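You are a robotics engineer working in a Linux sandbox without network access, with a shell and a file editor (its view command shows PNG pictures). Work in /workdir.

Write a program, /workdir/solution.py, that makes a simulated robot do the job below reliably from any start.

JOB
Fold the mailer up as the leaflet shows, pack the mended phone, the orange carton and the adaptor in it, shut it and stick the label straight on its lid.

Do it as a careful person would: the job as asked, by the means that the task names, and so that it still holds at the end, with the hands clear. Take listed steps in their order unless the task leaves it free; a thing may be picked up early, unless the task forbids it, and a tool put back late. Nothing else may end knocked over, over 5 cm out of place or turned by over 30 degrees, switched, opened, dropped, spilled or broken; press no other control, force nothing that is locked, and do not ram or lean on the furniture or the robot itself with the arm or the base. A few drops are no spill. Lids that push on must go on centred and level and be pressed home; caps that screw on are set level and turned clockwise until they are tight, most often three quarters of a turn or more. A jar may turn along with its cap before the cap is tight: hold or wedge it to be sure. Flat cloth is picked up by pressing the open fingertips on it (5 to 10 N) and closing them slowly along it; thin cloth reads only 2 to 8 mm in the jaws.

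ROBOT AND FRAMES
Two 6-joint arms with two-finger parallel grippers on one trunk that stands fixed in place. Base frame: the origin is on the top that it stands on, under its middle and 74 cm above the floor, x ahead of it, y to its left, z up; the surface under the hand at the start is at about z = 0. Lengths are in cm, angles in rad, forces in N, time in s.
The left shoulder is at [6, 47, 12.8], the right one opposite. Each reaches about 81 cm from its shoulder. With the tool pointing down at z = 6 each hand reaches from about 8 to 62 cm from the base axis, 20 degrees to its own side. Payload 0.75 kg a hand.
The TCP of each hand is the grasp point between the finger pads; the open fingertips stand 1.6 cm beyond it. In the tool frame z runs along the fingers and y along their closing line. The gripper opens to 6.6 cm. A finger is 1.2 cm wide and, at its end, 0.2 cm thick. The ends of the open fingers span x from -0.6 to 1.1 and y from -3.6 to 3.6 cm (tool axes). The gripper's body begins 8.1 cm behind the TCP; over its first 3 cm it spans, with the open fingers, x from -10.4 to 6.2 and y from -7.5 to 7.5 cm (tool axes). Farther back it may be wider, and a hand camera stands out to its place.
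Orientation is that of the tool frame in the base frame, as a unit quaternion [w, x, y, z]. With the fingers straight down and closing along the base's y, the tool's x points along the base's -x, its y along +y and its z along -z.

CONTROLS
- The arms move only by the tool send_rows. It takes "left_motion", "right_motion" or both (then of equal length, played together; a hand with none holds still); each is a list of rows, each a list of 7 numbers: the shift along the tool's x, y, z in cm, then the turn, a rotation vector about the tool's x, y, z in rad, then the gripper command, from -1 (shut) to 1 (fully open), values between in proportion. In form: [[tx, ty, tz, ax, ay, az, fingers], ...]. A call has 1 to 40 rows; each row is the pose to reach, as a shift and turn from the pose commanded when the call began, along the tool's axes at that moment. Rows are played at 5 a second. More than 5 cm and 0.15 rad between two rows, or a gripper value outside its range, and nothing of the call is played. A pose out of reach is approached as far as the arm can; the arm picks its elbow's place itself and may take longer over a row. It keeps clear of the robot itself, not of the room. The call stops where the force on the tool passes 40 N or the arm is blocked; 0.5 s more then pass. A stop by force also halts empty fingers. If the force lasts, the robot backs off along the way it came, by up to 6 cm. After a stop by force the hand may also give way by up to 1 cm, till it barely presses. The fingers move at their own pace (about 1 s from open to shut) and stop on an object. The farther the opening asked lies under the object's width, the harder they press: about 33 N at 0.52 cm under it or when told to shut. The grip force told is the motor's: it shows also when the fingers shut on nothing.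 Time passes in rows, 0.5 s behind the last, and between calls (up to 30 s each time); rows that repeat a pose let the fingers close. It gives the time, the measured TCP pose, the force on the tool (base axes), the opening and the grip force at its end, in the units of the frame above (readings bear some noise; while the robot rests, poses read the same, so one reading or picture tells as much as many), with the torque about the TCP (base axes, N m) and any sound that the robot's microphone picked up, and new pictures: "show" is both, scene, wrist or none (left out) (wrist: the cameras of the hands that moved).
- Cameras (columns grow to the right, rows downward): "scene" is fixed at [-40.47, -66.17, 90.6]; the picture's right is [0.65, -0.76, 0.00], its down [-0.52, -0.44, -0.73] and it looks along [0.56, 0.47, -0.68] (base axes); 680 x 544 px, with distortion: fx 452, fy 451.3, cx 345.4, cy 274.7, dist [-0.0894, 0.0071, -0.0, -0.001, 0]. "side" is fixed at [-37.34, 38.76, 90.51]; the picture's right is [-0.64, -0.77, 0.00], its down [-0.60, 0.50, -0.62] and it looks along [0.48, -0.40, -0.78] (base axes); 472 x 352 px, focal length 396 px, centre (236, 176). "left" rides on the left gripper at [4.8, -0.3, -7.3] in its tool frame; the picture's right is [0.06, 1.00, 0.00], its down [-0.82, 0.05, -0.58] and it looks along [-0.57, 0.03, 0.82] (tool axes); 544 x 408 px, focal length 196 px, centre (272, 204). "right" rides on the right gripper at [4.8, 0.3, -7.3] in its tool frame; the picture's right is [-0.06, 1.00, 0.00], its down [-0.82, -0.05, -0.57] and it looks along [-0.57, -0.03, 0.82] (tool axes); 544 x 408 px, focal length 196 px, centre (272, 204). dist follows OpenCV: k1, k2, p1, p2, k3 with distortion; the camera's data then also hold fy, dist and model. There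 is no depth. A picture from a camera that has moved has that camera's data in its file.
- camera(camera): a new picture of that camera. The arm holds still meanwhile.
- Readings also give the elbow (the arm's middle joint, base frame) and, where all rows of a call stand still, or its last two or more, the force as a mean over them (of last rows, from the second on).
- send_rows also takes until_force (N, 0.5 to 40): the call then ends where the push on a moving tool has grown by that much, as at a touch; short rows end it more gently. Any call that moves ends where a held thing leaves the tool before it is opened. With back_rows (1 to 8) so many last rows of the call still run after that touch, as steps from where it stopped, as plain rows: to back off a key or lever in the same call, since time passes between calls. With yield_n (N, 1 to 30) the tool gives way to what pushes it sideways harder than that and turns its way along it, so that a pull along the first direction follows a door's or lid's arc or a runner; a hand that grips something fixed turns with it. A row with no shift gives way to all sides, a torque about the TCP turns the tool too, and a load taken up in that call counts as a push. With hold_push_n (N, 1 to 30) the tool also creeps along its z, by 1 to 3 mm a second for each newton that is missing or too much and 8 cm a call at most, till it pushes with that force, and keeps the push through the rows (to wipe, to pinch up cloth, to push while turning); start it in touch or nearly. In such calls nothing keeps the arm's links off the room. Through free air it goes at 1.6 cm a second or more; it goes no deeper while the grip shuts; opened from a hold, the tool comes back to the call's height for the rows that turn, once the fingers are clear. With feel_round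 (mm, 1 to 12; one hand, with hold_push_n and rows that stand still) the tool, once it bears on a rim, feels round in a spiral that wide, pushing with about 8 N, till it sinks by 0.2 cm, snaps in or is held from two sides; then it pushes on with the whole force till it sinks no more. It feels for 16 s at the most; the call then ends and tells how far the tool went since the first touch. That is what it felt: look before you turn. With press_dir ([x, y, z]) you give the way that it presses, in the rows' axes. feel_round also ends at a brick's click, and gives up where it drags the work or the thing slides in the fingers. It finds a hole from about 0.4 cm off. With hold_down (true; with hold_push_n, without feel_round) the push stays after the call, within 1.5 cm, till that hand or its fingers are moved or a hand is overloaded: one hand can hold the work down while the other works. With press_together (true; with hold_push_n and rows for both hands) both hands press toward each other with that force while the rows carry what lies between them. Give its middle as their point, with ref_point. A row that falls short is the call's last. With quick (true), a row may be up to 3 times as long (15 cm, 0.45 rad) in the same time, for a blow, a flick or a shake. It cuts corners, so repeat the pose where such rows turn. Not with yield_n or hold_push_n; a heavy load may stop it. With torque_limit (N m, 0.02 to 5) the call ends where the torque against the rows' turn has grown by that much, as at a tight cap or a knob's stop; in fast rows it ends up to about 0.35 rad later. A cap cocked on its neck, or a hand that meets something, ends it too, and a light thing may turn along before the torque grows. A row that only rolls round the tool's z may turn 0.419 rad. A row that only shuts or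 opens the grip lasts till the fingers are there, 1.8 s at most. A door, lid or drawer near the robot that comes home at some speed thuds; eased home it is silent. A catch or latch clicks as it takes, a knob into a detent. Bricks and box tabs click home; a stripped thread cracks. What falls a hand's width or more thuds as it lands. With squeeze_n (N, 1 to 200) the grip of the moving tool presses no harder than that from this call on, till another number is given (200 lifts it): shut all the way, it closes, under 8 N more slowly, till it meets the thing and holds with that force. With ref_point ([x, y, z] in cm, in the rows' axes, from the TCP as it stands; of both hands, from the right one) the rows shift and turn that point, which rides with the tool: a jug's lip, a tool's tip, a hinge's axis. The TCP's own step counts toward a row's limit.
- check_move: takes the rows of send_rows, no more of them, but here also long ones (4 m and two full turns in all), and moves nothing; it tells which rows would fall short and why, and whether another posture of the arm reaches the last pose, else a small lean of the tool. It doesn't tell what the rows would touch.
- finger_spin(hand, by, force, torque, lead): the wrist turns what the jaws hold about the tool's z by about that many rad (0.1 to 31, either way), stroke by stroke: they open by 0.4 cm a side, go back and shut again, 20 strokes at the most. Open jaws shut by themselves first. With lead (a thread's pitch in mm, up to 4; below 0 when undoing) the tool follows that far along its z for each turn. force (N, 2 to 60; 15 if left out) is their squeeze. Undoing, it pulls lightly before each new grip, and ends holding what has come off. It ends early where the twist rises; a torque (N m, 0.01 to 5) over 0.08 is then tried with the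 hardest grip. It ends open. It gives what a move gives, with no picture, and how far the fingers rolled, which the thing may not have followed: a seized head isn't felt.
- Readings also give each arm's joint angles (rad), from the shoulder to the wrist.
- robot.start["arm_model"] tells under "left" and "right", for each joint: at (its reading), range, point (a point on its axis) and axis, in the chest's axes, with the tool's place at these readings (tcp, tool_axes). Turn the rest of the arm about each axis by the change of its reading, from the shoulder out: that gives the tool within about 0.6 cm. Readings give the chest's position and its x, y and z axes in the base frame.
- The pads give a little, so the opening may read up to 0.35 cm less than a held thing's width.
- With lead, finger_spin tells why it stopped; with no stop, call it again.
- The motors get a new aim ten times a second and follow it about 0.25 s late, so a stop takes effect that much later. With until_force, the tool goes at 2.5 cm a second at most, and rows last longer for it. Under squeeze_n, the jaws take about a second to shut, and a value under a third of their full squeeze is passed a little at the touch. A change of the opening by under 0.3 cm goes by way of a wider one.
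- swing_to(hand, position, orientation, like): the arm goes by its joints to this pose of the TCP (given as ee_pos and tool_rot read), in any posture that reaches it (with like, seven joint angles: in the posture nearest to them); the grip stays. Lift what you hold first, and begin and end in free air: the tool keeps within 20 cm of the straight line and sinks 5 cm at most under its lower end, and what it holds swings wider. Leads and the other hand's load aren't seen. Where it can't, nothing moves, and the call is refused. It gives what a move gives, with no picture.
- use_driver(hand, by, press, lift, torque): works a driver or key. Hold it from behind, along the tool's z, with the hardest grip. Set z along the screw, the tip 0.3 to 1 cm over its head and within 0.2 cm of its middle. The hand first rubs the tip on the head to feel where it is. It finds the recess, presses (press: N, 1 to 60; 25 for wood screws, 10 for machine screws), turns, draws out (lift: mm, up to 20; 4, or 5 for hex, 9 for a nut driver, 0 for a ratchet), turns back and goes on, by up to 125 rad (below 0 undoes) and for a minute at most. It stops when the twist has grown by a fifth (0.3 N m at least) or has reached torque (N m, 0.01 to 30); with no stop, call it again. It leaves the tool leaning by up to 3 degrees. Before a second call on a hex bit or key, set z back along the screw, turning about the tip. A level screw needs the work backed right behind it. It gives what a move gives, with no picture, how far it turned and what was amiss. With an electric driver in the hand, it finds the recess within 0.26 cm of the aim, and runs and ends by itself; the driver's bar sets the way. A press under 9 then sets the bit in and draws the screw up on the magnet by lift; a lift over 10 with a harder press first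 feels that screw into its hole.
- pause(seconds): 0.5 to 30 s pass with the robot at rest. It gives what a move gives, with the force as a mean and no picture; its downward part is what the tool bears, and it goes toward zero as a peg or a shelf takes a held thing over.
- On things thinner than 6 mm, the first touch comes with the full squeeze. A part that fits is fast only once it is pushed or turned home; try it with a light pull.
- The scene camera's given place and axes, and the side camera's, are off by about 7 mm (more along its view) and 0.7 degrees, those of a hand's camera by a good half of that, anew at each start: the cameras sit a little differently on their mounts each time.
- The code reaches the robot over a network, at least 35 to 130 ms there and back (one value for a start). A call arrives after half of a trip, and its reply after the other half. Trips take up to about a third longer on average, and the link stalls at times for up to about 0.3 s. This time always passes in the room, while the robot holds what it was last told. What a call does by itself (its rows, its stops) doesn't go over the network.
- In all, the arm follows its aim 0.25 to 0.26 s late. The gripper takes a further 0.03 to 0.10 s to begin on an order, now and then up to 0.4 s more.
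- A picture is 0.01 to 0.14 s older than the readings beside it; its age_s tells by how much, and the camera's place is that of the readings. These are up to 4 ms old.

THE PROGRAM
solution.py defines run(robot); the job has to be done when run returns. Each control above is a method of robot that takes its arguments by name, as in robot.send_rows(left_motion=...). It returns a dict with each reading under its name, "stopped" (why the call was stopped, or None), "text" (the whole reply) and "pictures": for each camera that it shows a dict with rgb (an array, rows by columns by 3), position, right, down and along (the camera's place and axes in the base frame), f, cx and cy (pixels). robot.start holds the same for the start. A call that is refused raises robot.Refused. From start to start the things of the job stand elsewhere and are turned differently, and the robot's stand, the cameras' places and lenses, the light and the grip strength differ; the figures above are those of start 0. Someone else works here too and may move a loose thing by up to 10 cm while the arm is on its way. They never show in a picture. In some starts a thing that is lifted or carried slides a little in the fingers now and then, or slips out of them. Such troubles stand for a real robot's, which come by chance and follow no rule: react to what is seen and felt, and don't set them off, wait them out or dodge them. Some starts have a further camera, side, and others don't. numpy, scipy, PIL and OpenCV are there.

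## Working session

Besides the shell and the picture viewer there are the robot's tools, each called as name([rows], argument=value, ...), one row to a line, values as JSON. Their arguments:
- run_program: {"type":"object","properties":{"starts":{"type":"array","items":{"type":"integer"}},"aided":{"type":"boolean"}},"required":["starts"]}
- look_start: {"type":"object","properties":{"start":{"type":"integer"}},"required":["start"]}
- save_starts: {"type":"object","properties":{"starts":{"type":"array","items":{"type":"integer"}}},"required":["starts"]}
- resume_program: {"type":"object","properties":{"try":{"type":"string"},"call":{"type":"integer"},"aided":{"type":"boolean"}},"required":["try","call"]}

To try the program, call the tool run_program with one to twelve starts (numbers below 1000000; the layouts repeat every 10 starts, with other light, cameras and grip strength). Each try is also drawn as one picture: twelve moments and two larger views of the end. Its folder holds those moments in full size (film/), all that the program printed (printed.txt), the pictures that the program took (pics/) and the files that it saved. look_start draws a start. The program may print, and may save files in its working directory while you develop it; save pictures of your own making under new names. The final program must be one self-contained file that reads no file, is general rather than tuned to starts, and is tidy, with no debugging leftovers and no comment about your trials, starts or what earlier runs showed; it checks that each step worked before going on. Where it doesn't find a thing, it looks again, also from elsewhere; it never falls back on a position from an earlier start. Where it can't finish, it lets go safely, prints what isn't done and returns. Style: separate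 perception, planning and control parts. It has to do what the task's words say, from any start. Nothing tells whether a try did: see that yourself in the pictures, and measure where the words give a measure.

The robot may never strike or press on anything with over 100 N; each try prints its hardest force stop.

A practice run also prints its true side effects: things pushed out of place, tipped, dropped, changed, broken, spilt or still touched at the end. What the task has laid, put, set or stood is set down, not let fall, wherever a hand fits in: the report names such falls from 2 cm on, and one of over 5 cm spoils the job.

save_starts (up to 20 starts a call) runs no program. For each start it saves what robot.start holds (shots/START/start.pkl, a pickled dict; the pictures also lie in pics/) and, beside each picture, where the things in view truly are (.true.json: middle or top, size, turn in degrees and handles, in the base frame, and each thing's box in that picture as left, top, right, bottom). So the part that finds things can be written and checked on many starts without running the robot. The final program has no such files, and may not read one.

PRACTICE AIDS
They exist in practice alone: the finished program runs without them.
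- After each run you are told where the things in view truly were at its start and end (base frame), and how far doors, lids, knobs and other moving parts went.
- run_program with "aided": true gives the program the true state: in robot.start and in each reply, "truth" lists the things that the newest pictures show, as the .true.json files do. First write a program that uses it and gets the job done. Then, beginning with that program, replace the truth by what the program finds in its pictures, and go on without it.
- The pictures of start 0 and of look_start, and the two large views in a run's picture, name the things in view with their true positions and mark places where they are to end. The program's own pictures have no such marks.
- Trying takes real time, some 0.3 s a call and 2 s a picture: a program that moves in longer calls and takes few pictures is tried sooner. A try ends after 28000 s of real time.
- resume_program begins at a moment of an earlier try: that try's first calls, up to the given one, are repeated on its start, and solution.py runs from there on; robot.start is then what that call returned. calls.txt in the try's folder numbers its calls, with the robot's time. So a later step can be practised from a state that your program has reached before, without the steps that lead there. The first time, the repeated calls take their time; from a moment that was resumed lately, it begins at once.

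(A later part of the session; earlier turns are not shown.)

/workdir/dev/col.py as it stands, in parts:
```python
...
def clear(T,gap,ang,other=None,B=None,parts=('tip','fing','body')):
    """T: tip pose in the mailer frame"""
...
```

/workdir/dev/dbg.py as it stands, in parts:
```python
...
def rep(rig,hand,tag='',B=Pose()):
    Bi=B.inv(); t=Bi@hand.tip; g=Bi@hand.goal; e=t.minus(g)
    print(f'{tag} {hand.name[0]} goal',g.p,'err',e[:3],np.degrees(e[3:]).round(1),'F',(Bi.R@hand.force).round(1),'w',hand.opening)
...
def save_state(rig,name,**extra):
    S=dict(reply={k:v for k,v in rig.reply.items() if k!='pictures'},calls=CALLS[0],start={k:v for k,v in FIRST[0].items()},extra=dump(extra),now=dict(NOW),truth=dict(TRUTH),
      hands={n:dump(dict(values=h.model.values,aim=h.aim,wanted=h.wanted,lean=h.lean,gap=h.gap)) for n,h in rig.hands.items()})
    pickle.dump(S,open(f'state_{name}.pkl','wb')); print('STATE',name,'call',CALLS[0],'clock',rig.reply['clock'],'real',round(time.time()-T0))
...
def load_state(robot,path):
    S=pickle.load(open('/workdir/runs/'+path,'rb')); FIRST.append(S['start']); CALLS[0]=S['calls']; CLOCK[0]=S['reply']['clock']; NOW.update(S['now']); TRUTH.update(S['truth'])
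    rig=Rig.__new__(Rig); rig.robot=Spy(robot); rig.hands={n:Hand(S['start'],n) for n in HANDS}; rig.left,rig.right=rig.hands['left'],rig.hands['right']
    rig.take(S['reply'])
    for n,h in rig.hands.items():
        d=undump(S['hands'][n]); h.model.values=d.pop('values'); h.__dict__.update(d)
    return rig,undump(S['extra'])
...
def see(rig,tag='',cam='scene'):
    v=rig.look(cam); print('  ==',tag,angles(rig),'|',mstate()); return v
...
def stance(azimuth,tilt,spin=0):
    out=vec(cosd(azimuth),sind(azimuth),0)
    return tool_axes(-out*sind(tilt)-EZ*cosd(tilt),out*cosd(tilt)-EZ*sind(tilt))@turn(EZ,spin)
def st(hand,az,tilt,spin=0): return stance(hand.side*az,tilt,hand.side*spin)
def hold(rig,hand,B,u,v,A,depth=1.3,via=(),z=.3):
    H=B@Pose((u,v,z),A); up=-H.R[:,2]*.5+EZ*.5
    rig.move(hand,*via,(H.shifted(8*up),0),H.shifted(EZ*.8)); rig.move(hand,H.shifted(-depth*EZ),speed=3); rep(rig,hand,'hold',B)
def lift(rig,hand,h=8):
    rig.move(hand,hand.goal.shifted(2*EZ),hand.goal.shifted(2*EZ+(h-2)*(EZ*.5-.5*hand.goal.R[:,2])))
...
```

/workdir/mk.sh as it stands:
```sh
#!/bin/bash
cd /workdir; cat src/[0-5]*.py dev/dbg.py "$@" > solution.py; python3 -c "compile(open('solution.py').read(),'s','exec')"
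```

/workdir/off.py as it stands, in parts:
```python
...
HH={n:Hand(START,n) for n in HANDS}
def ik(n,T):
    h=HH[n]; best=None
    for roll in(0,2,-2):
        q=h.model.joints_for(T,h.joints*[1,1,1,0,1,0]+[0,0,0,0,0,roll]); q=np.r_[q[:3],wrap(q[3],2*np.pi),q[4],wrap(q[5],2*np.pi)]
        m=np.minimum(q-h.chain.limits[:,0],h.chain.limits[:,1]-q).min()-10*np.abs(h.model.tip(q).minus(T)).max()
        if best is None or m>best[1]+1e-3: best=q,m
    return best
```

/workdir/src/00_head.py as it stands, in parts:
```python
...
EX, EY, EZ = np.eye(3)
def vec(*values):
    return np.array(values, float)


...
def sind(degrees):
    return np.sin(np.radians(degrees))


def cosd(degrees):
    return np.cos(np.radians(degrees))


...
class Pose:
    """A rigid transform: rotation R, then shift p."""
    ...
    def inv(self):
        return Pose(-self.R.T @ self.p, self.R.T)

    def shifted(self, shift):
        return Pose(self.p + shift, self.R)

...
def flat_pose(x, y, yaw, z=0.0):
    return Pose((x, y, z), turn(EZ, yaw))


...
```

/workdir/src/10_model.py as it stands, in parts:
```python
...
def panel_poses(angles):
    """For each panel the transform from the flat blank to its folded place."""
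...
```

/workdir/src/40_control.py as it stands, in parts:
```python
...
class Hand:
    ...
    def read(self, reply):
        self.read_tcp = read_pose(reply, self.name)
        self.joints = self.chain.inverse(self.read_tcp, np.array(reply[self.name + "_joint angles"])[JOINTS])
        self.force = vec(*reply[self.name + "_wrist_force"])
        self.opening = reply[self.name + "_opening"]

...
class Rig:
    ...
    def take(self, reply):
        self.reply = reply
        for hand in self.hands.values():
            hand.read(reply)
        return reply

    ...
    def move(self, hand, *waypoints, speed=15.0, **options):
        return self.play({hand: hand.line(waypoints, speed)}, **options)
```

```bash
cd /workdir; cat dev/dbg.py dev/col.py off.py; cat dev/e18.py dev/e21.py
```

```text
import pickle, time, os
np.set_printoptions(precision=2, suppress=True, linewidth=200)
TRUTH={}; T0=time.time(); CALLS=[0]
SHORT={'mailer lid':'lid','mailer tuck flap':'tuck','mailer back wall':'back','mailer front wall':'front'}
for _s,_n in(('left','L'),('right','R')):
    for _a,_b in(('lid wing','wing'),('back ear','backear'),('front ear','frontear'),('inner wall','inner'),('outer wall','outer'),('wall top','top')): SHORT[f'mailer {_s} {_a}']=_b+_n
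NOW={}
CLOCK=[0]
def _note(reply):
    CLOCK[0]=reply.get('clock',CLOCK[0])
    odd=[l for l in reply['text'].split('\n') if l and not l.startswith(('taken','clock','left_','right_','chest','left joints allow','right joints allow','stops so far'))]
    if odd: print('   >> call',CALLS[0],' | '.join(odd)[:300])
    for t in reply.get('truth') or []:
        TRUTH[t['name']]=t
        if 'now' in t: NOW[SHORT[t['name']]]=(t['now'],CLOCK[0])
class Spy:
    def __init__(s,r): s._r=r; s.start=r.start; s.Refused=r.Refused
    def __getattr__(s,n):
        f=getattr(s._r,n)
        def g(**kw):
            r=f(**kw); CALLS[0]+=1; _note(r); return r
        return g
def angles(rig=None):
    return ' '.join(f"{k}={v:.0f}{'' if rig is None or rig.reply['clock']-t<1 else '?'}" for k,(v,t) in NOW.items() if abs(v)>.7)
def true_angles(): return {k:v for k,(v,t) in NOW.items()}
def rep(rig,hand,tag='',B=Pose()):
    Bi=B.inv(); t=Bi@hand.tip; g=Bi@hand.goal; e=t.minus(g)
    print(f'{tag} {hand.name[0]} goal',g.p,'err',e[:3],np.degrees(e[3:]).round(1),'F',(Bi.R@hand.force).round(1),'w',hand.opening)
def mstate():
    t=TRUTH['mailer']; return f"mailer {t['centre']} {t['yaw']+90} tilt {t['tilt']}"
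def overlay(view,M,ang,name,sc=1,pose=None):
    im=cv2.resize(cv2.cvtColor(view.rgb,cv2.COLOR_RGB2BGR),None,fx=sc,fy=sc,interpolation=cv2.INTER_CUBIC)
    for n,P in panel_poses(ang).items():
        X=M@P@OUTLINES[n]
        if (view.depth(X,pose)<1).any(): continue
        cv2.polylines(im,[np.round(((view.project(X,pose)+.5)*sc-.5)*16).astype(np.int32)],True,(255,255,0),1,cv2.LINE_AA,4)
    if name: cv2.imwrite(name,im)
    return im
def dump(o):
    return {k:(('Pose',v.p,v.R) if isinstance(v,Pose) else v) for k,v in o.items()}
def undump(o):
    return {k:(Pose(v[1],v[2]) if isinstance(v,tuple) and len(v)==3 and isinstance(v[0],str) and v[0]=='Pose' else v) for k,v in o.items()}
def save_state(rig,name,**extra):
    S=dict(reply={k:v for k,v in rig.reply.items() if k!='pictures'},calls=CALLS[0],start={k:v for k,v in FIRST[0].items()},extra=dump(extra),now=dict(NOW),truth=dict(TRUTH),
      hands={n:dump(dict(values=h.model.values,aim=h.aim,wanted=h.wanted,lean=h.lean,gap=h.gap)) for n,h in rig.hands.items()})
    pickle.dump(S,open(f'state_{name}.pkl','wb')); print('STATE',name,'call',CALLS[0],'clock',rig.reply['clock'],'real',round(time.time()-T0))
FIRST=[]
def new_rig(robot):
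    FIRST.append(robot.start); _note(robot.start); return Rig(Spy(robot))
def load_state(robot,path):
    S=pickle.load(open('/workdir/runs/'+path,'rb')); FIRST.append(S['start']); CALLS[0]=S['calls']; CLOCK[0]=S['reply']['clock']; NOW.update(S['now']); TRUTH.update(S['truth'])
    rig=Rig.__new__(Rig); rig.robot=Spy(robot); rig.hands={n:Hand(S['start'],n) for n in HANDS}; rig.left,rig.right=rig.hands['left'],rig.hands['right']
    rig.take(S['reply'])
    for n,h in rig.hands.items():
        d=undump(S['hands'][n]); h.model.values=d.pop('values'); h.__dict__.update(d)
    return rig,undump(S['extra'])
def park_pose(hand): return Pose((26,hand.side*30,27),tool_axes(-EZ,vec(-1,hand.side,0)))
def calibrate(rig):
    start=rig.robot.start
    blank,score=find_blank([View(start['pictures'][n],n) for n in('scene','side') if n in start['pictures']])
    cal=Calibration({n:h.model for n,h in rig.hands.items()},blank)
    for hand in rig.hands.values(): rig.swing(hand,park_pose(hand))
    for hand in rig.hands.values():
        s=hand.side; c=vec(max(blank.p[0],18),blank.p[1],0); views=[]
        for shift,along,cam in (((4,4,20),(0,0,-1),(-1,0,0)),((4,12,12),(0.55,-0.2,-1),(-0.5,1,0)),((12,4,15),(0,0,-1),(0.6,1,0)),((6,12,11),(-0.55,-0.3,-1),(1,0.6,0)),((8,-4,13),(0,-0.6,-1),(-1,0,0))):
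            m=vec(1,s,1)
            rig.move(hand,Pose(c+m*shift,tool_axes(m*along,m*cam)),speed=20); 
            views.append(rig.look(hand.name))
        print('fingers',cal.add_fingers(hand.name,views),hand.model.values[11:14])
        for v in views:
            ok=cal.add_blank(v,2.0 if not cal.sightings else 1.0); mis=cal.solve()
        print(mis)
        rig.move(hand,hand.goal.shifted(10*EZ),park_pose(hand),speed=20)
    for h in rig.hands.values(): print(np.degrees(h.model.values[:6]),h.model.values[6:9],np.degrees(h.model.values[9:11]),h.model.values[11:14])
    print(cal.blank.p,cal.blank.yaw,mstate())
    return cal
def true_pose():
    t=TRUTH['mailer']; return flat_pose(*t['centre'][:2],t['yaw']+90)
def see(rig,tag='',cam='scene'):
    v=rig.look(cam); print('  ==',tag,angles(rig),'|',mstate()); return v
def lean(side,tilt,fwd=0,cam=1):
    """body leans to own side by tilt, to the front by fwd; camera (+x) side towards cam*u"""
    return tool_axes(vec(np.tan(np.radians(fwd)),-side*np.tan(np.radians(tilt)),-1),vec(cam,0,0))
def show(rig,hand,M,name,ang=None,sc=2):
    v=rig.look(hand.name); im=overlay(v,M,true_angles() if ang is None else ang,None,sc)
    pts=hand.model.tcp(hand.joints,hand.model.values)@finger_edges(hand.opening)[0]
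    for p in v.project(pts): cv2.circle(im,tuple(np.round((p+.5)*sc-.5).astype(int).tolist()),1,(0,255,0),-1)
    cv2.imwrite(name,im); return v
def drag(rig,B,target):
    L,R=rig.left,rig.right
    H={h:Pose((13.8,h.side*12.3,0),lean(h.side,12)) for h in (L,R)}
    def both(f,speed=15): rig.play({h:h.line(f(h),speed) for h in (L,R)})
    both(lambda h:[(B@H[h].shifted(vec(0,h.side*3,10)),0),B@H[h].shifted(vec(.3,h.side*1.2,1))])
    both(lambda h:[B@H[h].shifted(vec(.3,h.side*1.2,-.3))],3)
    z={h:h.tip.p[2]-.12 for h in (L,R)}; print(z.values())
    d=target.minus(B)
    both(lambda h:[B.nudged(d*k/4)@H[h].shifted(z[h]*EZ) for k in range(5)],4)
    both(lambda h:[h.goal.shifted(3*EZ)],5); see(rig)
    return true_pose()
def stance(azimuth,tilt,spin=0):
    out=vec(cosd(azimuth),sind(azimuth),0)
    return tool_axes(-out*sind(tilt)-EZ*cosd(tilt),out*cosd(tilt)-EZ*sind(tilt))@turn(EZ,spin)
def st(hand,az,tilt,spin=0): return stance(hand.side*az,tilt,hand.side*spin)
def hold(rig,hand,B,u,v,A,depth=1.3,via=(),z=.3):
    H=B@Pose((u,v,z),A); up=-H.R[:,2]*.5+EZ*.5
    rig.move(hand,*via,(H.shifted(8*up),0),H.shifted(EZ*.8)); rig.move(hand,H.shifted(-depth*EZ),speed=3); rep(rig,hand,'hold',B)
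def lift(rig,hand,h=8):
    rig.move(hand,hand.goal.shifted(2*EZ),hand.goal.shifted(2*EZ+(h-2)*(EZ*.5-.5*hand.goal.R[:,2])))
def full():
    t=TRUTH['mailer']; return f"{t['centre']} {t['yaw']+90} tilt {t['tilt']} {t['foot_top_z']}"
def mid(n): return TRUTH[[k for k,v in SHORT.items() if v==n][0]]['centre']
from scipy.spatial import ConvexHull, cKDTree
def _surf(P,step=.35):
    P=np.array(P,float); out=[]
    for a,b,c in P[ConvexHull(P).simplices]:
        n=int(max(np.linalg.norm(b-a),np.linalg.norm(c-a),np.linalg.norm(c-b))/step)+1
        i,j=np.meshgrid(np.arange(n+1),np.arange(n+1)); m=i+j<=n
        out.append(a+np.outer(i[m]/n,b-a)+np.outer(j[m]/n,c-a))
    X=np.vstack(out); return X[np.unique(np.round(X/(step*.5)).astype(int),axis=0,return_index=True)[1]]
def _loft(*secs): return [(x,y,-d) for d,x0,x1,y0,y1 in secs for x in(x0,x1) for y in(y0,y1)]
FING=[_loft((0,-.5,.5,0,.23),(5.8,-2.3,1.9,.42,2.2),(8,-2.8,2.4,.58,2.6)),_loft((5.8,0,2.4,.42,2.2),(6.7,0,3.3,.5,2.5),(8,0,2.8,.58,2.6)),_loft((8,-2,2.4,.6,2.5),(9.75,-2,2.4,.6,2.5))]
BODY=[_loft((9.75,-2.2,2.6,-7.5,7.5),(12.7,-2.2,3.2,-7.5,7.5)),_loft((9.75,-3.3,3.2,-2,2),(25,-3.3,3.3,-2.6,2.6)),_loft((8.7,4.6,5.6,-1,1),(9.7,2,6.2,-1,1),(10.7,4.6,5.6,-1,1)),
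      _loft((11.7,-9.8,-8,-2.3,2.3),(13,-10.6,-3,-2.3,2.3),(15.5,-10.6,-3,-2.3,2.3),(16.5,-8,-6,-2.3,2.3))]
_F=np.vstack([_surf(p,.25) for p in FING]); _B=np.vstack([_surf(p,.5) for p in BODY])
def cloud(gap):
    f=_F+[0,gap/2,0]; f=np.vstack([f,f*[1,-1,1]])
    return dict(tip=f[f[:,2]>-1.5],fing=f[f[:,2]<=-1.5],body=_B)
def poly_dist(X,O):
    p=X[:,:2]; d=np.full(len(p),1e9); ins=np.zeros(len(p),bool)
    for a,b in zip(O[:,:2],np.roll(O[:,:2],-1,0)):
        e=b-a; t=np.clip((p-a)@e/(e@e),0,1); d=np.minimum(d,np.linalg.norm(p-a-t[:,None]*e,axis=1))
        if a[1]!=b[1]: ins^=((a[1]>p[:,1])!=(b[1]>p[:,1]))&(p[:,0]<a[0]+(p[:,1]-a[1])*e[0]/e[1])
    dz=np.abs(X[:,2]-CARD/2)-CARD/2
    return np.where(ins,dz,np.hypot(d,np.maximum(dz,0)))
def clear(T,gap,ang,other=None,B=None,parts=('tip','fing','body')):
    """T: tip pose in the mailer frame"""
    P=panel_poses(ang); C=cloud(gap); s=[]
    for k in parts:
        X=T@C[k]; d={n:poly_dist(P[n].inv()@X,OUTLINES[n]).min() for n in P}; d['table']=X[:,2].min()
        if B is not None: d['pole']=np.hypot(*(B@X)[:,:2].T).min()-4.7
        if other is not None: d['OTHER']=cKDTree(other[0]@np.vstack(list(cloud(other[1]).values()))).query(X[::3])[0].min()
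        n=sorted(d,key=d.get)[:2]; s.append(f'{k}: '+' '.join(f'{m} {d[m]:.1f}' for m in n))
    return ' | '.join(s)
def draw(ang,hands,eye=(-45,-35,40),at=(0,0,6),size=420,f=700):
    eye,at=vec(*eye),vec(*at); z=unit(at-eye); x=unit(np.cross(z,EZ)); R=np.c_[x,np.cross(z,x),z]
    im=np.full((size,size,3),255,np.uint8); zb=np.full((size,size),1e9); G=np.stack(np.meshgrid(np.arange(size),np.arange(size)),-1)
    rays=np.dstack([(G-size/2)/f,np.ones((size,size))])
    def face(X,col):
        L=(X-eye)@R; px=L[:,:2]/L[:,2:]*f+size/2; m=np.zeros((size,size),np.uint8); cv2.fillPoly(m,[px.round().astype(np.int32)],1); cv2.polylines(m,[px.round().astype(np.int32)],True,2 if len(X)>3 else 1)
        n=np.cross(L[1]-L[0],L[2]-L[0]); n/=np.linalg.norm(n)+1e-9; i=m>0; dd=np.full((size,size),1e9); dd[i]=np.clip((L[0]@n)/(rays[i]@n+1e-9),L[:,2].min(),L[:,2].max()); i&=dd<zb
        zb[i]=dd[i]; im[i]=np.array(col)*(.45+.55*abs(n@unit((.3,.5,.8)))); im[i&(m==2)]=0
    for n,P in panel_poses(ang).items(): face(P@OUTLINES[n],(130,190,240))
    for (T,gap),col in zip(hands,((230,140,140),(140,220,140))):
        for S in BODY+[(np.array(p)+[0,gap/2,0])*[1,s,1] for p in FING for s in(1,-1)]:
            S=np.array(S,float)
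            for t in ConvexHull(S).simplices: face(T@S[t],col)
    return im
import glob,pickle
exec(''.join(open(f).read() for f in sorted(glob.glob('/workdir/src/[0-4]*.py'))+['/workdir/dev/dbg.py','/workdir/dev/col.py']))
START=pickle.load(open('/workdir/shots/2/start.pkl','rb'))
HH={n:Hand(START,n) for n in HANDS}
def ik(n,T):
    h=HH[n]; best=None
    for roll in(0,2,-2):
        q=h.model.joints_for(T,h.joints*[1,1,1,0,1,0]+[0,0,0,0,0,roll]); q=np.r_[q[:3],wrap(q[3],2*np.pi),q[4],wrap(q[5],2*np.pi)]
        m=np.minimum(q-h.chain.limits[:,0],h.chain.limits[:,1]-q).min()-10*np.abs(h.model.tip(q).minus(T)).max()
        if best is None or m>best[1]+1e-3: best=q,m
    return best
def poke_front(rig,hand,B,crease,top,tilt,pre,gap,v=-6,steps=1,back=False):
    out=-EX; edge=vec(-13.25,v,0); A=stance(180,tilt,-90)
    F=Pose((0,-np.sign(A[:,1]@out)*gap/2,0))
    def P(d,z,phi=0): return B@Pose(hinge(vec(crease,0,0),EY,phi)@edge+out*d+EZ*z,A)@F
    def where(): p=(B.inv()@hand.tip@F.inv()).p; return round((p-edge)@out,2),round(p[2],2)
    rig.move(hand,(P(.9,2),gap),P(.9,.7)); rig.move(hand,P(.9,-.4),speed=3); d,z0=where()
    rig.move(hand,P(-pre*.8,z0-.1),speed=2); d,z=where(); print('tilt',tilt,'pre',pre,'z0',z0,'in',d,z,'waist',(hand.joints-hand.wanted)[0]*1000)
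    for k in range(steps):
        rig.move(hand,*[P(d-pre,z0,top*(k+f)/steps) for f in(1/3,2/3,1)],speed=4); rig.look(hand.name); rig.look('left') if crease>0 else 0
        print('    ',*where(),'waist',round((hand.joints-hand.wanted)[0]*1000),angles(rig),mstate())
    if back:
        rig.move(hand,P(d-pre,z0+.2,0),speed=3) if NOW['front'][0]>3 else 0
        rig.move(hand,hand.goal.shifted(B.R@out*(pre+1.5)),speed=4); rig.move(hand,P(-1,1.5),P(-1,0),P(-1,1.5),speed=5)
    else: rig.move(hand,hand.goal.shifted(B.R@out*(pre+5.5)),speed=4)
def run(robot):
    rig,S=load_state(robot,'021_start2/state_a.pkl'); B=S['B']; L,R=rig.left,rig.right
    rig.play({h:h.line([h.goal.shifted(8*EZ)],15) for h in(L,R)}); rig.move(R,B@Pose((-14,-8,8),stance(180,10,-90)))
    hold(rig,L,B,-3,-5,st(L,55,35,-55),1.8)
    for tilt,gap in((5,6),(12,4),(20,3),(30,3)):
        poke_front(rig,R,true_pose(),-6.15,19,tilt,1.7,gap,back=True)
    B=true_pose(); lift(rig,L,4); hold(rig,L,B,8.7,-3.5,st(L,85,35,-85),1.6)
    save_state(rig,'a',B=B)
    poke_front(rig,R,B,6.15,40,8,1.8,5,steps=3); see(rig); print(full())
    save_state(rig,'b',B=B)
def run(robot):
    rig,S=load_state(robot,'027_start2/state_b.pkl'); B=S['B']; L,R=rig.left,rig.right
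    gap=3; A=stance(180,35,-90); F=Pose((0,-np.sign(A[:,1]@-EX)*gap/2,0))
    def P(u,z): return B@Pose((u,-6,z),A)@F
    def Q(phi,r=5.5): return P(-6.15-r*cosd(phi),.15+r*sind(phi))
    def tell(t,n='front',c='left'): rig.look(c); print(t,NOW[n][0],rig.reply['clock'],round(time.time()-T0),end=' | ')
    rig.move(R,(P(-15,4),gap),P(-14.5,.7),P(-12.3,.7),speed=10)
    lift(rig,L,6); hold(rig,L,B,.8,1,st(L,50,35,-50),1.6); now=5
    for top,dwell in((117,0),(117,1),(117,1),(117,2),(117,2),(137,0),(137,1),(137,1)):
        rig.move(R,*[Q(a) for a in np.linspace(now,top,7)],speed=10)
        for k in range(dwell): rig.take(rig.robot.pause(seconds=30))
        tell('top'); now=55
        rig.move(R,*[Q(a) for a in np.linspace(top,now,5)],speed=10); tell('rest'); print()
    for k in range(4): rig.take(rig.robot.pause(seconds=30)); tell('later')
    save_state(rig,'a',B=B)
```

```bash
cd /workdir; cat src/20_vision.py; cat dev/e19.py; ls start0/pics shots/2 shots/2/pics; ls runs
```

```text
# =============================================================================
# Perception
# =============================================================================

CARD_OVER_TABLE = 0.36  # in log(green / red)


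class View:
    """A picture with its lens, its camera's pose and a few colour measures."""

    def __init__(self, picture, name, joints=None, opening=None):
        self.name, self.joints, self.opening = name, joints, opening
        self.rgb = picture["rgb"]
        axes = np.array([picture["right"], picture["down"], picture["along"]], float).T
        self.pose = Pose(picture["position"], Rotation.from_matrix(axes).as_matrix())
        self.focal = vec(picture["f"], picture.get("fy", picture["f"]))
        self.centre = vec(picture["cx"], picture["cy"]) - 0.5
        self.dist = None if picture.get("dist") is None else np.array(picture["dist"], float)
        smooth = cv2.GaussianBlur(self.rgb.astype(np.float32), (0, 0), 0.7) + 4
        self.red = smooth[..., 0]
        self.green = np.log(smooth[..., 1] / self.red)
        self.blue = np.log(smooth[..., 2] / self.red)

    def project(self, points, pose=None):
        pose = pose or self.pose
        local = (np.asarray(points, float) - pose.p) @ pose.R
        x = local[..., :2] / np.maximum(local[..., 2:], 0.3)
        if self.dist is not None:
            k1, k2, p1, p2, k3 = self.dist
            r2 = np.minimum((x * x).sum(-1, keepdims=True), 2.0)
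            x = (x * (1 + k1 * r2 + k2 * r2 ** 2 + k3 * r2 ** 3)
                 + 2 * x[..., :1] * x[..., 1:] * [p1, p2] + (r2 + 2 * x * x) * [p2, p1])
        return x * self.focal + self.centre

    def depth(self, points, pose=None):
        pose = pose or self.pose
        return (np.asarray(points, float) - pose.p) @ pose.R[:, 2]

    def normals(self, points, along, outward, pose=None):
        """Pixels of edge points, and the edges' outward normals in the picture."""
        pixels = self.project(points, pose)
        tangent = self.project(points + 0.05 * along, pose) - pixels
        tangent /= np.linalg.norm(tangent, axis=1, keepdims=True) + 1e-9
        normal = np.c_[tangent[:, 1], -tangent[:, 0]]
        side = ((self.project(points + 0.05 * outward, pose) - pixels) * normal).sum(1)
        return pixels, normal * np.sign(side)[:, None]


def sample(image, pixels, outside=np.nan):
    return map_coordinates(image, [pixels[..., 1], pixels[..., 0]], order=1, cval=outside)


def best_step(response, offsets):
    """For each row of edge responses: the strongest one's offset, and its strength."""
    rows = np.arange(len(response))
    liking = np.exp(-0.5 * (offsets / offsets[-1]) ** 2)
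    k = np.clip((response * liking).argmax(1), 1, len(offsets) - 2)
    a, b, c = response[rows, k - 1], response[rows, k], response[rows, k + 1]
    fraction = np.clip(0.5 * (a - c) / np.minimum(a - 2 * b + c, -1e-6), -1, 1)
    return offsets[k] + fraction * (offsets[1] - offsets[0]), b


def robust_fit(residuals, x, noise, prior_information, rounds=4):
    """Gauss-Newton with outliers played down and a zero-mean prior on x."""
    for _ in range(rounds):
        r, jac = jacobian(residuals, x)
        weight = 0.25 / noise ** 2 / (1 + (r / (2 * noise)) ** 2) ** 2
        information = jac.T @ (jac * weight[:, None])
        x = x - np.linalg.solve(information + prior_information, jac.T @ (weight * r) + prior_information @ x)
    return x, information, residuals(x)


# ---- the hand camera's mount, from the fingers that it sees ----

def finger_edges(opening):
    """Points on the fingers' outlines in the TCP frame, with the edges' directions and outsides."""
    rows = []
    for s in (1, -1):
        inner, outer = opening / 2 + 0.05, opening / 2 + FINGER_END
        rows += [((x, s * inner, 0), (1, 0, 0), (0, -s, 1)) for x in np.linspace(-0.25, 0.25, 5)]
        for start, along, outward, length in (((-0.5, s * inner, 0), (-0.306, s * 0.073, -1), (-1, -s, 0), 3.5),
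                                              ((0.5, s * outer, 0), (0.233, s * 0.343, -1), (1, s * 0.3, 0.5), 2.5)):
            rows += [(start + t * vec(*along), along, outward) for t in np.linspace(0.4, length, 10)]
    points, along, outward = (np.array(column, float) for column in zip(*rows))
    return TIP @ points, along, outward


def fit_mount(views, mount):
    """The mount's error, from pictures taken with the fingers open."""
    view = views[0]
    red = np.max([v.red for v in views], axis=0)
    points, along, outward = finger_edges(view.opening)
    prior = np.diag(ArmModel.SPREAD[11:] ** -2.0)
    best = None
    for lead in (0.0, 1.3, -1.3):
        x = np.r_[lead * mount.R[:, 2], 0, 0, 0]
        for reach, noise in ((30, 8), (24, 4), (12, 2), (6, 1), (3, 0.5), (3, 0.3)):
            pixels, normal = view.normals(points, along, outward, mount.nudged(x))
            offsets = np.arange(-reach - 1, reach + 1.1, 0.5)
            profile = sample(red, pixels[:, None] + normal[:, None] * offsets[:, None], 0)
            offset, strength = best_step(profile[:, 4:] - profile[:, :-4], offsets[2:-2])
            found, normal = pixels + normal * offset[:, None], normal * (strength > 20)[:, None]
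            x, _, r = robust_fit(lambda d: ((view.project(points, mount.nudged(d)) - found) * normal).sum(1),
                                 x, noise, prior)
        share = np.mean((np.abs(r) < 0.8) & (strength > 20))
        if best is None or share > best[1]:
            best = x, share
    return best


# ---- the flat blank ----

def top_view(view, centre, half, scale, z):
    """Pixels of the picture that show a square of the plane at height z."""
    ticks = np.arange(-half, half, 1 / scale)
    grid = np.stack(np.broadcast_arrays(centre[0] + ticks[None, :], centre[1] + ticks[:, None], z), -1)
    pixels = view.project(grid)
    pixels[view.depth(grid) < 2] = -10
    return pixels


def table_tone(green):
    """The table's log(green / red), from a mix of table and card pixels."""
    bins = np.arange(-1.0, 0.3, 0.02)
    counts = np.convolve(np.histogram(green, bins)[0], [1, 2, 3, 2, 1], "same").astype(float)
    gap = round(CARD_OVER_TABLE / 0.02)
    return bins[np.argmax(counts[:-gap] * (counts[gap:] + 0.01 * counts.max()))] + 0.01


def find_blank(views):
    """The flat blank's rough pose, by sliding its shape over the table. Also how well it fits."""
    centre, half, scale, size = vec(26, -4), 56, 2, 34
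    evidence = 0
    for view in views:
        pixels = top_view(view, centre, half, scale, CARD)
        green, red = sample(view.green, pixels), sample(view.red, pixels, 0)
        lit = (red > 80) & np.isfinite(green)
        near = lit[(half - 28) * scale:(half + 28) * scale, (half - 28) * scale:(half + 28) * scale]
        if near.sum() < 2000:
            continue
        green = green - table_tone(green[(half - 28) * scale:(half + 28) * scale,
                                         (half - 28) * scale:(half + 28) * scale][near])
        evidence = evidence + lit * ((np.abs(green - CARD_OVER_TABLE) < 0.1) * 1.0 - (np.abs(green) < 0.15))
    best = None
    for yaw in np.arange(-180, 180, 3.0):
        shape = np.zeros((2 * size * scale + 1,) * 2, np.uint8)
        for outline in OUTLINES.values():
            corners = ((flat_pose(size, size, yaw) @ outline)[:, :2] * scale * 16).round().astype(np.int32)
            cv2.fillPoly(shape, [corners], 1, shift=4)
        template = 2.0 * shape - cv2.dilate(shape, np.ones((13, 13)))
        scores = cv2.matchTemplate(np.float32(evidence), np.float32(template), cv2.TM_CCORR)
        _, score, _, place = cv2.minMaxLoc(scores)
        score /= np.abs(template).sum() * len(views)
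        if best is None or score > best[1]:
            best = flat_pose(*(centre - half + size + vec(*place) / scale), yaw), score
    return best


def _edge_samples():
    rows = []
    for k, outline in enumerate(OUTLINES.values()):
        for a, b in zip(outline, np.roll(outline, -1, 0)):
            count = round(np.linalg.norm(b - a) / 0.6)
            rows += [(a + (b - a) * (i + 0.5) / count, unit(b - a), k) for i in range(count)]
    points, along, owner = (np.array(column) for column in zip(*rows))
    return points, along, np.cross(along, EZ), owner


EDGE_POINTS, EDGE_ALONG, EDGE_OUTWARD, EDGE_OWNER = _edge_samples()
ON_RIM = np.array([not any(cv2.pointPolygonTest(np.float32(o[:, :2]), tuple(p[:2]), False) >= 0
                           for o in OUTLINES.values()) for p in EDGE_POINTS + 0.7 * EDGE_OUTWARD])


def fit_camera_to_blank(view, guess, spread):
    """The camera's pose in the flat blank's frame, the information on it, and the edge points matched."""
    rim, along, outward = EDGE_POINTS[ON_RIM], EDGE_ALONG[ON_RIM], EDGE_OUTWARD[ON_RIM]
    prior = np.diag(np.repeat([spread, spread / 25], 3) ** -2.0)
    x = np.zeros(6)
    for reach, noise in ((36, 10), (24, 6), (16, 3), (8, 1.5), (5, 0.7), (3, 0.4)):
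        if reach > 8 + 20 * spread:
            continue
        pose = guess.nudged(x)
        points = rim - np.outer(np.sign(((pose.p - rim) * outward).sum(1)), EZ) * CARD / 2
        pixels, normal = view.normals(points, along, outward, pose)
        offsets = np.arange(-reach - 3, reach + 3.1, 0.5)
        line = pixels[:, None] + normal[:, None] * offsets[:, None]
        green, red = sample(view.green, line), sample(view.red, line, 0)
        drop = green[:, :-12] - green[:, 12:]
        plausible = (red[:, :-12] > 90) & (red[:, 12:] > 70) & (drop > 0.2) & (drop < 0.52)
        offset, strength = best_step(np.where(plausible, green[:, 4:-8] - green[:, 8:-4], 0), offsets[6:-6])
        good = (strength > 0.1) & (view.depth(points, pose) > 3)
        if good.sum() < 30:
            return guess, np.zeros((6, 6)), 0
        found = pixels + normal * offset[:, None]
        x, information, r = robust_fit(
            lambda d: ((view.project(points[good], guess.nudged(d)) - found[good]) * normal[good]).sum(1),
            x, noise, prior)
    return guess.nudged(x), information, int((np.abs(r) < 1).sum())


class Calibration:
    """Joint estimate of both arms' errors and of the blank's pose, from pictures of the blank."""

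    def __init__(self, models, blank):
        self.models, self.blank = models, blank
        self.mounts, self.sightings = {}, []

    def add_fingers(self, hand, views):
        model = self.models[hand]
        error, share = fit_mount(views, model.nominal_mount)
        if share > 0.6:
            self.mounts[hand] = model.values[11:] = error
        return share > 0.6

    def add_blank(self, view, spread):
        guess = self.blank.inv() @ self.models[view.name].camera(view.joints)
        pose, information, matched = fit_camera_to_blank(view, guess, spread)
        if matched >= 50:
            floor = np.diag(np.repeat([0.04, 0.0015], 3) ** 2)
            whitening = np.linalg.cholesky(np.linalg.inv(np.linalg.inv(information + 1e-3 * np.eye(6)) + floor)).T
            self.sightings.append((view.name, view.joints, pose, whitening))
        return matched >= 50

    def solve(self):
        """Updates the models and the blank's pose; gives each sighting's misfit in standard deviations."""
        hands = list(self.models)

        def residuals(x):
            values = dict(zip(hands, x[3:].reshape(2, -1)))
            to_blank = flat_pose(*x[:3]).inv()
            seen = [whitening @ (to_blank @ self.models[hand].camera(joints, values[hand])).minus(pose)
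                    for hand, joints, pose, whitening in self.sightings]
            mounts = [(values[hand][11:] - error) / np.repeat([0.04, 0.004], 3) for hand, error in self.mounts.items()]
            return np.concatenate(seen + mounts)

        x = np.r_[self.blank.p[:2], self.blank.yaw, np.concatenate([m.values for m in self.models.values()])]
        prior = np.diag(np.r_[[1e-6] * 3, np.tile(ArmModel.SPREAD ** -2.0, 2)])
        for tolerance in (100, 30, 8, 3, 3):
            r, jac = jacobian(residuals, x)
            weight = 1 / (1 + (r / tolerance) ** 2)
            x = x - np.linalg.solve(jac.T @ (jac * weight[:, None]) + prior, jac.T @ (weight * r) + prior @ x)
        self.blank = flat_pose(*x[:3])
        for hand, values in zip(hands, x[3:].reshape(2, -1)):
            self.models[hand].values = values.copy()
        return np.sqrt((r[:6 * len(self.sightings)].reshape(-1, 6) ** 2).mean(1))

def run(robot):
    rig,S=load_state(robot,'027_start2/state_b.pkl'); B=S['B']; L,R=rig.left,rig.right
    gap=3; A=stance(180,35,-90); F=Pose((0,-np.sign(A[:,1]@-EX)*gap/2,0))
    def P(u,z): return B@Pose((u,-7,z),A)@F
    def Q(phi,r=5.5): return P(-6.15-r*cosd(phi),.15+r*sind(phi))
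    rig.move(R,(P(-15,4),gap),P(-14.5,.7),P(-12.3,.7),speed=10)
    lift(rig,L,6); hold(rig,L,B,-3.2,0,st(L,35,40,-35),1.8); see(rig,'held','right')
    save_state(rig,'a',B=B); now=5
    for top,dwell in((40,0),(70,0),(70,6),(100,0),(118,0),(118,4)):
        rig.move(R,*[Q(a) for a in np.linspace(now,top,5)],speed=5); rep(rig,R,'top',B)
        if dwell: rig.take(rig.robot.pause(seconds=dwell))
        see(rig,f'top {top}','left'); now=max(top-45,5)
        rig.move(R,*[Q(a) for a in np.linspace(top,now,5)],speed=5); see(rig,'rest','left')
    rig.take(rig.robot.pause(seconds=15)); see(rig,'later','left')
    save_state(rig,'b',B=B)
shots/2:
pics
start.pkl

shots/2/pics:
000_left.json
000_left.png
000_left.true.json
000_right.json
000_right.png
000_right.true.json
000_scene.json
000_scene.png
000_scene.true.json
000_side.json
000_side.png
000_side.true.json

start0/pics:
000_left.json
000_left.png
000_right.json
000_right.png
000_scene.json
000_scene.png
000_side.json
000_side.png
002_start0
003_start4
004_start2
004_start4
005_start14
006_start4
007_start4
008_start4
009_start4
010_start4
011_start4
012_start4
013_start4
014_start4
015_start4
015_start8
016_start4
017_start4
018_start4
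019_start4
020_start4
021_start2
022_start2
023_start2
024_start2
025_start2
026_start2
027_start2
028_start2
029_start2
030_start2
031_start2
```

View /workdir/start0/pics/000_scene.png

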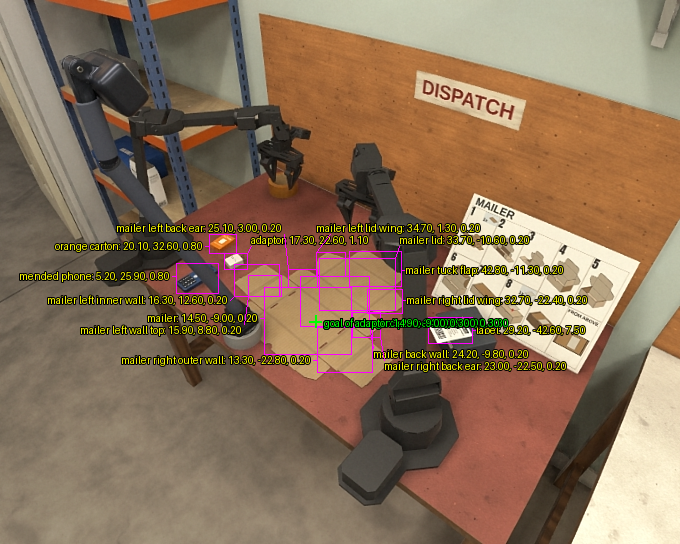

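```bash
cd /workdir; cat > dev/e22.py <<'EOF'
def run(robot):
    rig,S=load_state(robot,'027_start2/state_b.pkl'); B=S['B']; L,R=rig.left,rig.right
    gap=3; A=stance(180,35,-90); F=Pose((0,-np.sign(A[:,1]@-EX)*gap/2,0))
    def P(u,z): return B@Pose((u,-5,z),A)@F
    def Q(phi,r=5.5): return P(-6.15-r*cosd(phi)-.2*sind(phi),.15+r*sind(phi)-.2*cosd(phi))
    def tell(t): rep(rig,R,t,B); see(rig,t,'left')
    rig.move(R,(P(-15,4),gap),P(-14.5,.7),P(-12.3,.7),speed=10)
    lift(rig,L,6); hold(rig,L,B,2.5,2,st(L,60,35,-60),1.6); now=5
    for top in (135,150,162,175):
        rig.move(R,*[Q(a) for a in np.linspace(now,top,7)],speed=8)
        tell(f'top {top}'); now=65
        rig.move(R,*[Q(a) for a in np.linspace(top,now,5)],speed=10); tell('rest'); print()
    rig.take(rig.robot.pause(seconds=30)); tell('later')
    save_state(rig,'a',B=B)
EOF
./mk.sh dev/e22.py
```

```text
(no output)
```

resume_program(try="027_start2", call=78, aided=true)

```text
start 2: the program ran to its end; ended at 187 s after 22 calls; force stops 1, the hardest at 40 N; side effects: send box is still touched; picture: runs/032_start2/film.png
truly, at the start (base frame, cm): mailer middle [19.9, -4.8, 0.2], turned -102.0 degrees; mended phone middle [6.2, 21.9, 0.8], turned -108.0 degrees; mailer inside top [20.3, -4.9, 0.3], turned -102.0 degrees; orange carton middle [6.2, 33.3, 0.8], turned -110.0 degrees; adaptor middle [27.7, 23.9, 1.1], turned -108.0 degrees; label middle [24.0, -46.6, 7.5], turned -78.0 degrees; mailer lid middle [38.7, -8.9, 0.2], turned to -0.0 degrees (shut 90.0, open 0.0); mailer back wall middle [29.4, -6.9, 0.2], turned to -0.0 degrees (shut 90.0, open 0.0); mailer right lid wing middle [36.2, -20.5, 0.2], turned to 0.0 degrees (shut 90.0, open 0.0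); mailer right back ear middle [26.6, -19.3, 0.2], turned to 0.0 degrees (shut 90.0, open 0.0); mailer tuck flap middle [47.7, -10.9, 0.2], turned to -0.0 degrees (shut 90.0, open 0.0); mailer left lid wing middle [41.3, 2.6, 0.2], turned to 0.0 degrees (shut 90.0, open 0.0); mailer left inner wall middle [24.6, 16.3, 0.2], turned to 0.0 degrees (shut 90.0, open 0.0); mailer right outer wall middle [17.0, -18.4, 0.2], turned to 0.0 degrees (shut 90.0, open 0.0); mailer left back ear middle [32.0, 5.6, 0.2], turned to 0.0 degrees (shut 90.0, open 0.0); mailer left wall top middle [23.7, 12.5, 0.2], turned to 0.0 degrees (shut 90.0, open 0.0)
truly, at the end (base frame, cm): mailer middle [25.5, -7.5, 0.2], turned -91.0 degrees; mended phone middle [6.2, 21.9, 0.8], turned -108.0 degrees; mailer inside top [25.9, -7.5, 0.3], turned -91.0 degrees; orange carton middle [6.2, 33.3, 0.8], turned -110.0 degrees; adaptor middle [27.7, 23.9, 1.1], turned -108.0 degrees; label middle [24.0, -46.6, 7.5], turned -78.0 degrees; mailer front wall middle [18.9, -7.4, 3.7], turned to 84.2 degrees (shut 90.0, open 0.0); mailer back wall middle [35.1, -7.6, 0.7], turned to 9.5 degrees (shut 90.0, open 0.0); mailer right front ear middle [17.7, -19.9, 3.4], turned to -24.3 degrees (shut 90.0, open 0.0); mailer left outer wall middle [25.6, 6.4, 0.2], turned to 0.0 degrees (shut 90.0, open 0.0); mailer left back ear middle [35.1, 5.2, 0.7], turned to 0.0 degrees (shut 90.0, open 0.0); mailer right outer wall middle [25.3, -21.4, 0.2], turned to 0.0 degrees (shut 90.0, open 0.0); mailer left front ear middle [18.0, 5.1, 3.4], turned to -24.3 degrees (shut 90.0, open 0.0); mailer left wall top middle [25.7, 10.3, 0.2], turned to -0.0 degrees (shut 90.0, open 0.0); mailer lid middle [44.5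, -7.7, 2.3], turned to -0.5 degrees (shut 90.0, open 0.0); mailer right back ear middle [34.8, -20.4, 0.7], turned to 0.1 degrees (shut 90.0, open 0.0)
truly, parts that move: mailer lid turns from 90 (shut) to 0 (open) degrees: -0 at the start, -0.5 to 0.1 on the way, -0.5 at the end; mailer back wall turns from 90 (shut) to 0 (open) degrees: -0 at the start, -0 to 9.5 on the way, 9.5 at the end; mailer right lid wing turns from 90 (shut) to 0 (open) degrees: 0 at the start, 0 to 0.1 on the way, 0.1 at the end; mailer right back ear turns from 90 (shut) to 0 (open) degrees: 0 at the start, 0 to 0.1 on the way, 0.1 at the end; mailer tuck flap turns from 90 (shut) to 0 (open) degrees: -0 at the start, -0 to -0 on the way, -0 at the end; mailer left lid wing turns from 90 (shut) to 0 (open) degrees: 0 at the start, 0 to 0.1 on the way, 0.1 at the end; mailer left inner wall turns from 90 (shut) to 0 (open) degrees: 0 at the start, 0 to 0 on the way, 0 at the end; mailer right outer wall turns from 90 (shut) to 0 (open) degrees: 0 at the start, 0 to 0.9 on the way, 0 at the end
hold l goal [ 2.5  2.  -1.3] err [ 0.13 -0.27  1.63] [-1.2  0.5  0.2] F [-0.1  7.3 19.8] w 0.0
top 135 r goal [-1.17 -5.    5.04] err [-0.59  0.41  0.31] [ 0.7 -0.1  1.3] F [-2.9  3.9  7.1] w 2.98
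  == top 135 back=9 front=125 | mailer [25.3, -7.5, 0.2] -1.0 tilt 0
rest r goal [-7.43 -5.    5.91] err [-0.16 -0.07  0.09] [0.2 0.  0.2] F [ 0.5 -0.6  2.1] w 2.98
  == rest back=9 front=63 | mailer [25.3, -7.5, 0.2] -1.0 tilt 0

top 150 r goal [-0.26 -5.    3.93] err [-0.5   0.23  0.49] [ 0.2 -0.3  0.7] F [-4.9 -2.3 15.2] w 2.93
  == top 150 back=9 front=140 frontearL=-8 frontearR=-8 | mailer [25.3, -7.5, 0.2] -1.0 tilt 0
rest r goal [-7.43 -5.    5.91] err [ 0.01 -0.04  0.05] [0.2 0.  0.2] F [0.9 0.6 3. ] w 2.98
  == rest back=9 front=71 | mailer [25.3, -7.5, 0.2] -1.0 tilt 0

top 162 r goal [ 0.25 -5.    2.9 ] err [-0.57  0.22  0.93] [ 0.2 -0.5  1.6] F [ -8.6 -10.2  24.2] w 2.87
  == top 162 back=9 front=147 frontearL=-26 frontearR=-26 | mailer [25.3, -7.5, 0.2] -1.0 tilt 0
rest r goal [-7.43 -5.    5.91] err [0.07 0.14 0.03] [ 0.3 -0.  -0.1] F [1.1 1.7 3.8] w 2.98
  == rest back=9 front=78 frontearL=-15 frontearR=-15 | mailer [25.4, -7.5, 0.2] -1.0 tilt 0

   >> call 95 stopped in row 13 (right hand): the force on the tool passed its limit at 40 N (the readings are from after the stop); the commanded pose is now the measured one
top 175 r goal [ 0.02 -4.69  3.63] err [0. 0. 0.] [0. 0. 0.] F [-0.6  0.3  3. ] w 3.06
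  == top 175 back=9 front=151 frontearL=-46 frontearR=-46 | mailer [25.4, -7.5, 0.2] -1.0 tilt 0
rest r goal [-7.43 -5.    5.91] err [0.15 0.39 0.51] [ 1.2  0.  -0.3] F [0.9 1.4 2.8] w 2.96
  == rest back=10 front=84 frontearL=-24 frontearR=-24 | mailer [25.5, -7.5, 0.2] -1.0 tilt 0

later r goal [-7.43 -5.    5.91] err [0.07 0.1  0.19] [ 0.5 -0.1 -0.5] F [ 0.7 -2.   0.6] w 2.96
  == later back=10 front=84 frontearL=-24 frontearR=-24 | mailer [25.5, -7.5, 0.2] -1.0 tilt 0
STATE a call 100 clock 187.4 real 71
```

```bash
cd /workdir
cat >> dev/dbg.py <<'EOF'
def fat(point,A,gap,toward):
    """tip pose and gap that put the finger on the side `toward` at the point"""
    return Pose(point,A)@Pose((0,-np.sign(A[:,1]@toward)*gap/2,0)),gap
def inB(B,ws): return [(B@w[0],w[1]) if isinstance(w,tuple) else B@w for w in ws]
def hold2(rig,hand,B,u,v,A,depth=1.5,gap=6.4,via=(),z=.3):
    H=B@Pose((u,v,z),A); up=-H.R[:,2]*.5+EZ*.5
    rig.move(hand,*via,(H.shifted(8*up),gap),H.shifted(EZ*.8)); rig.move(hand,H.shifted(-depth*EZ),speed=3); rep(rig,hand,'hold',B)
EOF
cat > dev/e23.py <<'EOF'
def roll_point(hand,a,d,u=0):
    side='L' if hand.side>0 else 'R'
    return panel_poses({'outer'+side:a[0],'top'+side:a[1],'inner'+side:a[2]})['inner'+side]@vec(u,hand.side*(18.1+d),-.05)
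def run(robot):
    rig,S=load_state(robot,'027_start2/state_b.pkl'); B=S['B']; L,R=rig.left,rig.right
    h=R; out=h.side*EY; u=-3
    def A(t): return st(h,90,t,90)
    def tell(t): rep(rig,h,t,B); see(rig,t,'scene')
    def go(*ws,speed=8): rig.move(h,*inB(B,ws),speed=speed)
    go(Pose((-14,-20,8),stance(180,8,-90)),Pose((-8,-28,8),stance(180,8,0)),fat(vec(u,-26.5,3),A(45),4,out),speed=15)
    go(fat(vec(u,-26.5,.45),A(45),4,out),fat(vec(u,-24.3,.45),A(45),4,out)); tell('under')
    lift(rig,L,6); hold2(rig,L,B,-1,0,st(L,90,35,0)); tell('held')
    go(*[fat(roll_point(h,(a,a*.22,a*.2),d,uu),A(t),g,out) for a,d,t,g,uu in((10,5.8,45,4,u),(25,5,45,4,u),(45,4.5,40,4,-2),(65,4.3,30,3,-1),(88,4.2,20,0,0))]); tell('up')
    save_state(rig,'a',B=B)
    go(*[fat(roll_point(h,(90,a,a),4.2),A(t),g,-out) for a,t,g in((30,10,0),(40,0,2),(46,0,6.2))]); tell('over')
    for a,g in((60,5.2),(72,3.6),(82,2.4),(90,1.3),(90,0)):
        p=roll_point(h,(90,a,a),4.2); p=p+out*(.5 if g==0 else 0)
        go(fat(p,A(0),g,-out),speed=4); tell(f'down {a}')
    go((B.inv()@h.goal,4)); tell('open'); go((B.inv()@h.goal).shifted(10*EZ)); tell('away')
EOF
./mk.sh dev/e23.py; cat > /tmp/t.py <<'EOF'
exec(open('off.py').read())
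B=flat_pose(25,-7.1,-2); R=HH['right']; L=HH['left']
for t in (45,20,0): print(st(R,90,t,90).round(2).tolist(), ik('right',B@Pose((0,-24,1),st(R,90,t,90))),ik('right',B@Pose((0,-8,7),st(R,90,t,90))))
print(ik('left',B@Pose((-1,0,0),st(L,90,35,0))))
print(clear(Pose((0,-7,7),st(R,90,0,90)),6,{},other=(Pose((-1,0,0),st(L,90,35,0)),6.4)))
print(clear(Pose((0,-10,3),st(R,90,0,90)),1,{},other=(Pose((-1,0,0),st(L,90,35,0)),6.4)))
EOF
python /tmp/t.py
```

```text
[[1.0, -0.0, -0.0], [-0.0, -0.71, 0.71], [-0.0, -0.71, -0.71]] (array([ 0.04, -0.07,  2.74,  1.21,  0.86,  2.2 ]), np.float64(0.3633190612614601)) (array([ 0.75, -0.1 ,  2.44,  1.27,  0.55,  2.88]), np.float64(0.17716627320182))
[[1.0, -0.0, -0.0], [-0.0, -0.94, 0.34], [-0.0, -0.34, -0.94]] (array([ 0.45, -0.22,  2.62,  0.53,  0.64, -3.07]), np.float64(-0.012372973283812705)) (array([ 0.93, -0.03,  2.15,  0.29,  0.75, -2.36]), np.float64(0.6940208604484379))
[[1.0, -0.0, 0.0], [-0.0, -1.0, 0.0], [0.0, 0.0, -1.0]] (array([ 0.73, -0.12,  2.45, -0.  ,  0.81, -2.38]), np.float64(0.6530704948813661)) (array([ 1.05,  0.13,  1.89, -0.  ,  1.12, -2.06]), np.float64(0.9933605681011715))
(array([ 1.16,  0.56,  1.61,  0.58,  0.47, -0.91]), np.float64(0.6569687847103248))
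tip: OTHER 5.6 base 6.7 | fing: OTHER 0.2 base 8.2 | body: OTHER 0.1 base 15.4
tip: base 2.7 outerR 2.7 | fing: base 4.2 outerR 4.2 | body: OTHER 1.2 base 11.4
```

```bash
cd /workdir; sed -i 's/return st(h,90,t,90)/return st(h,90,t,-90)/; s/hold2(rig,L,B,-1,0,st(L,90,35,0))/hold2(rig,L,B,-1,3,st(L,90,38,0))/; s/go(Pose((-14,-20,8),stance(180,8,-90)),Pose((-8,-28,8),stance(180,8,0)),/go(Pose((-17,-20,8),stance(180,8,-90)),/' dev/e23.py; ./mk.sh dev/e23.py; cat > /tmp/t.py <<'EOF'
exec(open('off.py').read())
B=flat_pose(25,-7.1,-2); R=HH['right']; L=HH['left']
print(stance(180,8,-90).round(2))
for t in (45,20,0): print(st(R,90,t,-90).round(2).tolist(), ik('right',B@Pose((0,-24,1),st(R,90,t,-90))),ik('right',B@Pose((0,-8,7),st(R,90,t,-90))))
print(ik('right',B@Pose((-17,-20,8),stance(180,8,-90))))
o=(Pose((-1,3,0),st(L,90,38,0)),6.4)
print(ik('left',B@o[0]))
print(clear(Pose((0,-7,7),st(R,90,0,-90)),6,{},other=o))
print(clear(Pose((0,-10,3),st(R,90,0,-90)),1,{},other=o))
EOF
python /tmp/t.py
```

```text
[[-0.   -0.99  0.14]
 [-1.    0.   -0.  ]
 [-0.   -0.14 -0.99]]
[[-1.0, -0.0, -0.0], [-0.0, 0.71, 0.71], [-0.0, 0.71, -0.71]] (array([ 0.04, -0.05,  2.73,  1.2 ,  0.86, -0.94]), np.float64(0.3793721240441079)) (array([ 0.73, -0.09,  2.43,  1.26,  0.56, -0.27]), np.float64(0.6765983865877487))
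[[-1.0, -0.0, -0.0], [-0.0, 0.94, 0.34], [-0.0, 0.34, -0.94]] (array([ 0.44, -0.2 ,  2.6 ,  0.53,  0.65,  0.06]), np.float64(0.5042646782875799)) (array([ 0.92, -0.02,  2.14,  0.29,  0.76,  0.77]), np.float64(0.9636776354280832))
[[-1.0, -0.0, 0.0], [-0.0, 1.0, 0.0], [0.0, 0.0, -1.0]] (array([ 0.71, -0.11,  2.44,  0.  ,  0.81,  0.75]), np.float64(0.6646918858651949)) (array([1.03, 0.14, 1.88, 0.  , 1.12, 1.07]), np.float64(1.0777354073763465))
(array([ 1.65, -0.39,  2.42, -0.15,  1.13,  0.18]), np.float64(0.6823290478434809))
(array([ 1.12,  0.49,  1.78,  0.85,  0.39, -1.21]), np.float64(0.7345946035773638))
tip: base 6.7 outerR 6.7 | fing: OTHER 3.9 base 8.2 | body: OTHER 2.1 base 15.4
tip: base 2.7 outerR 2.7 | fing: base 4.2 outerR 4.2 | body: OTHER 5.0 base 11.4
```

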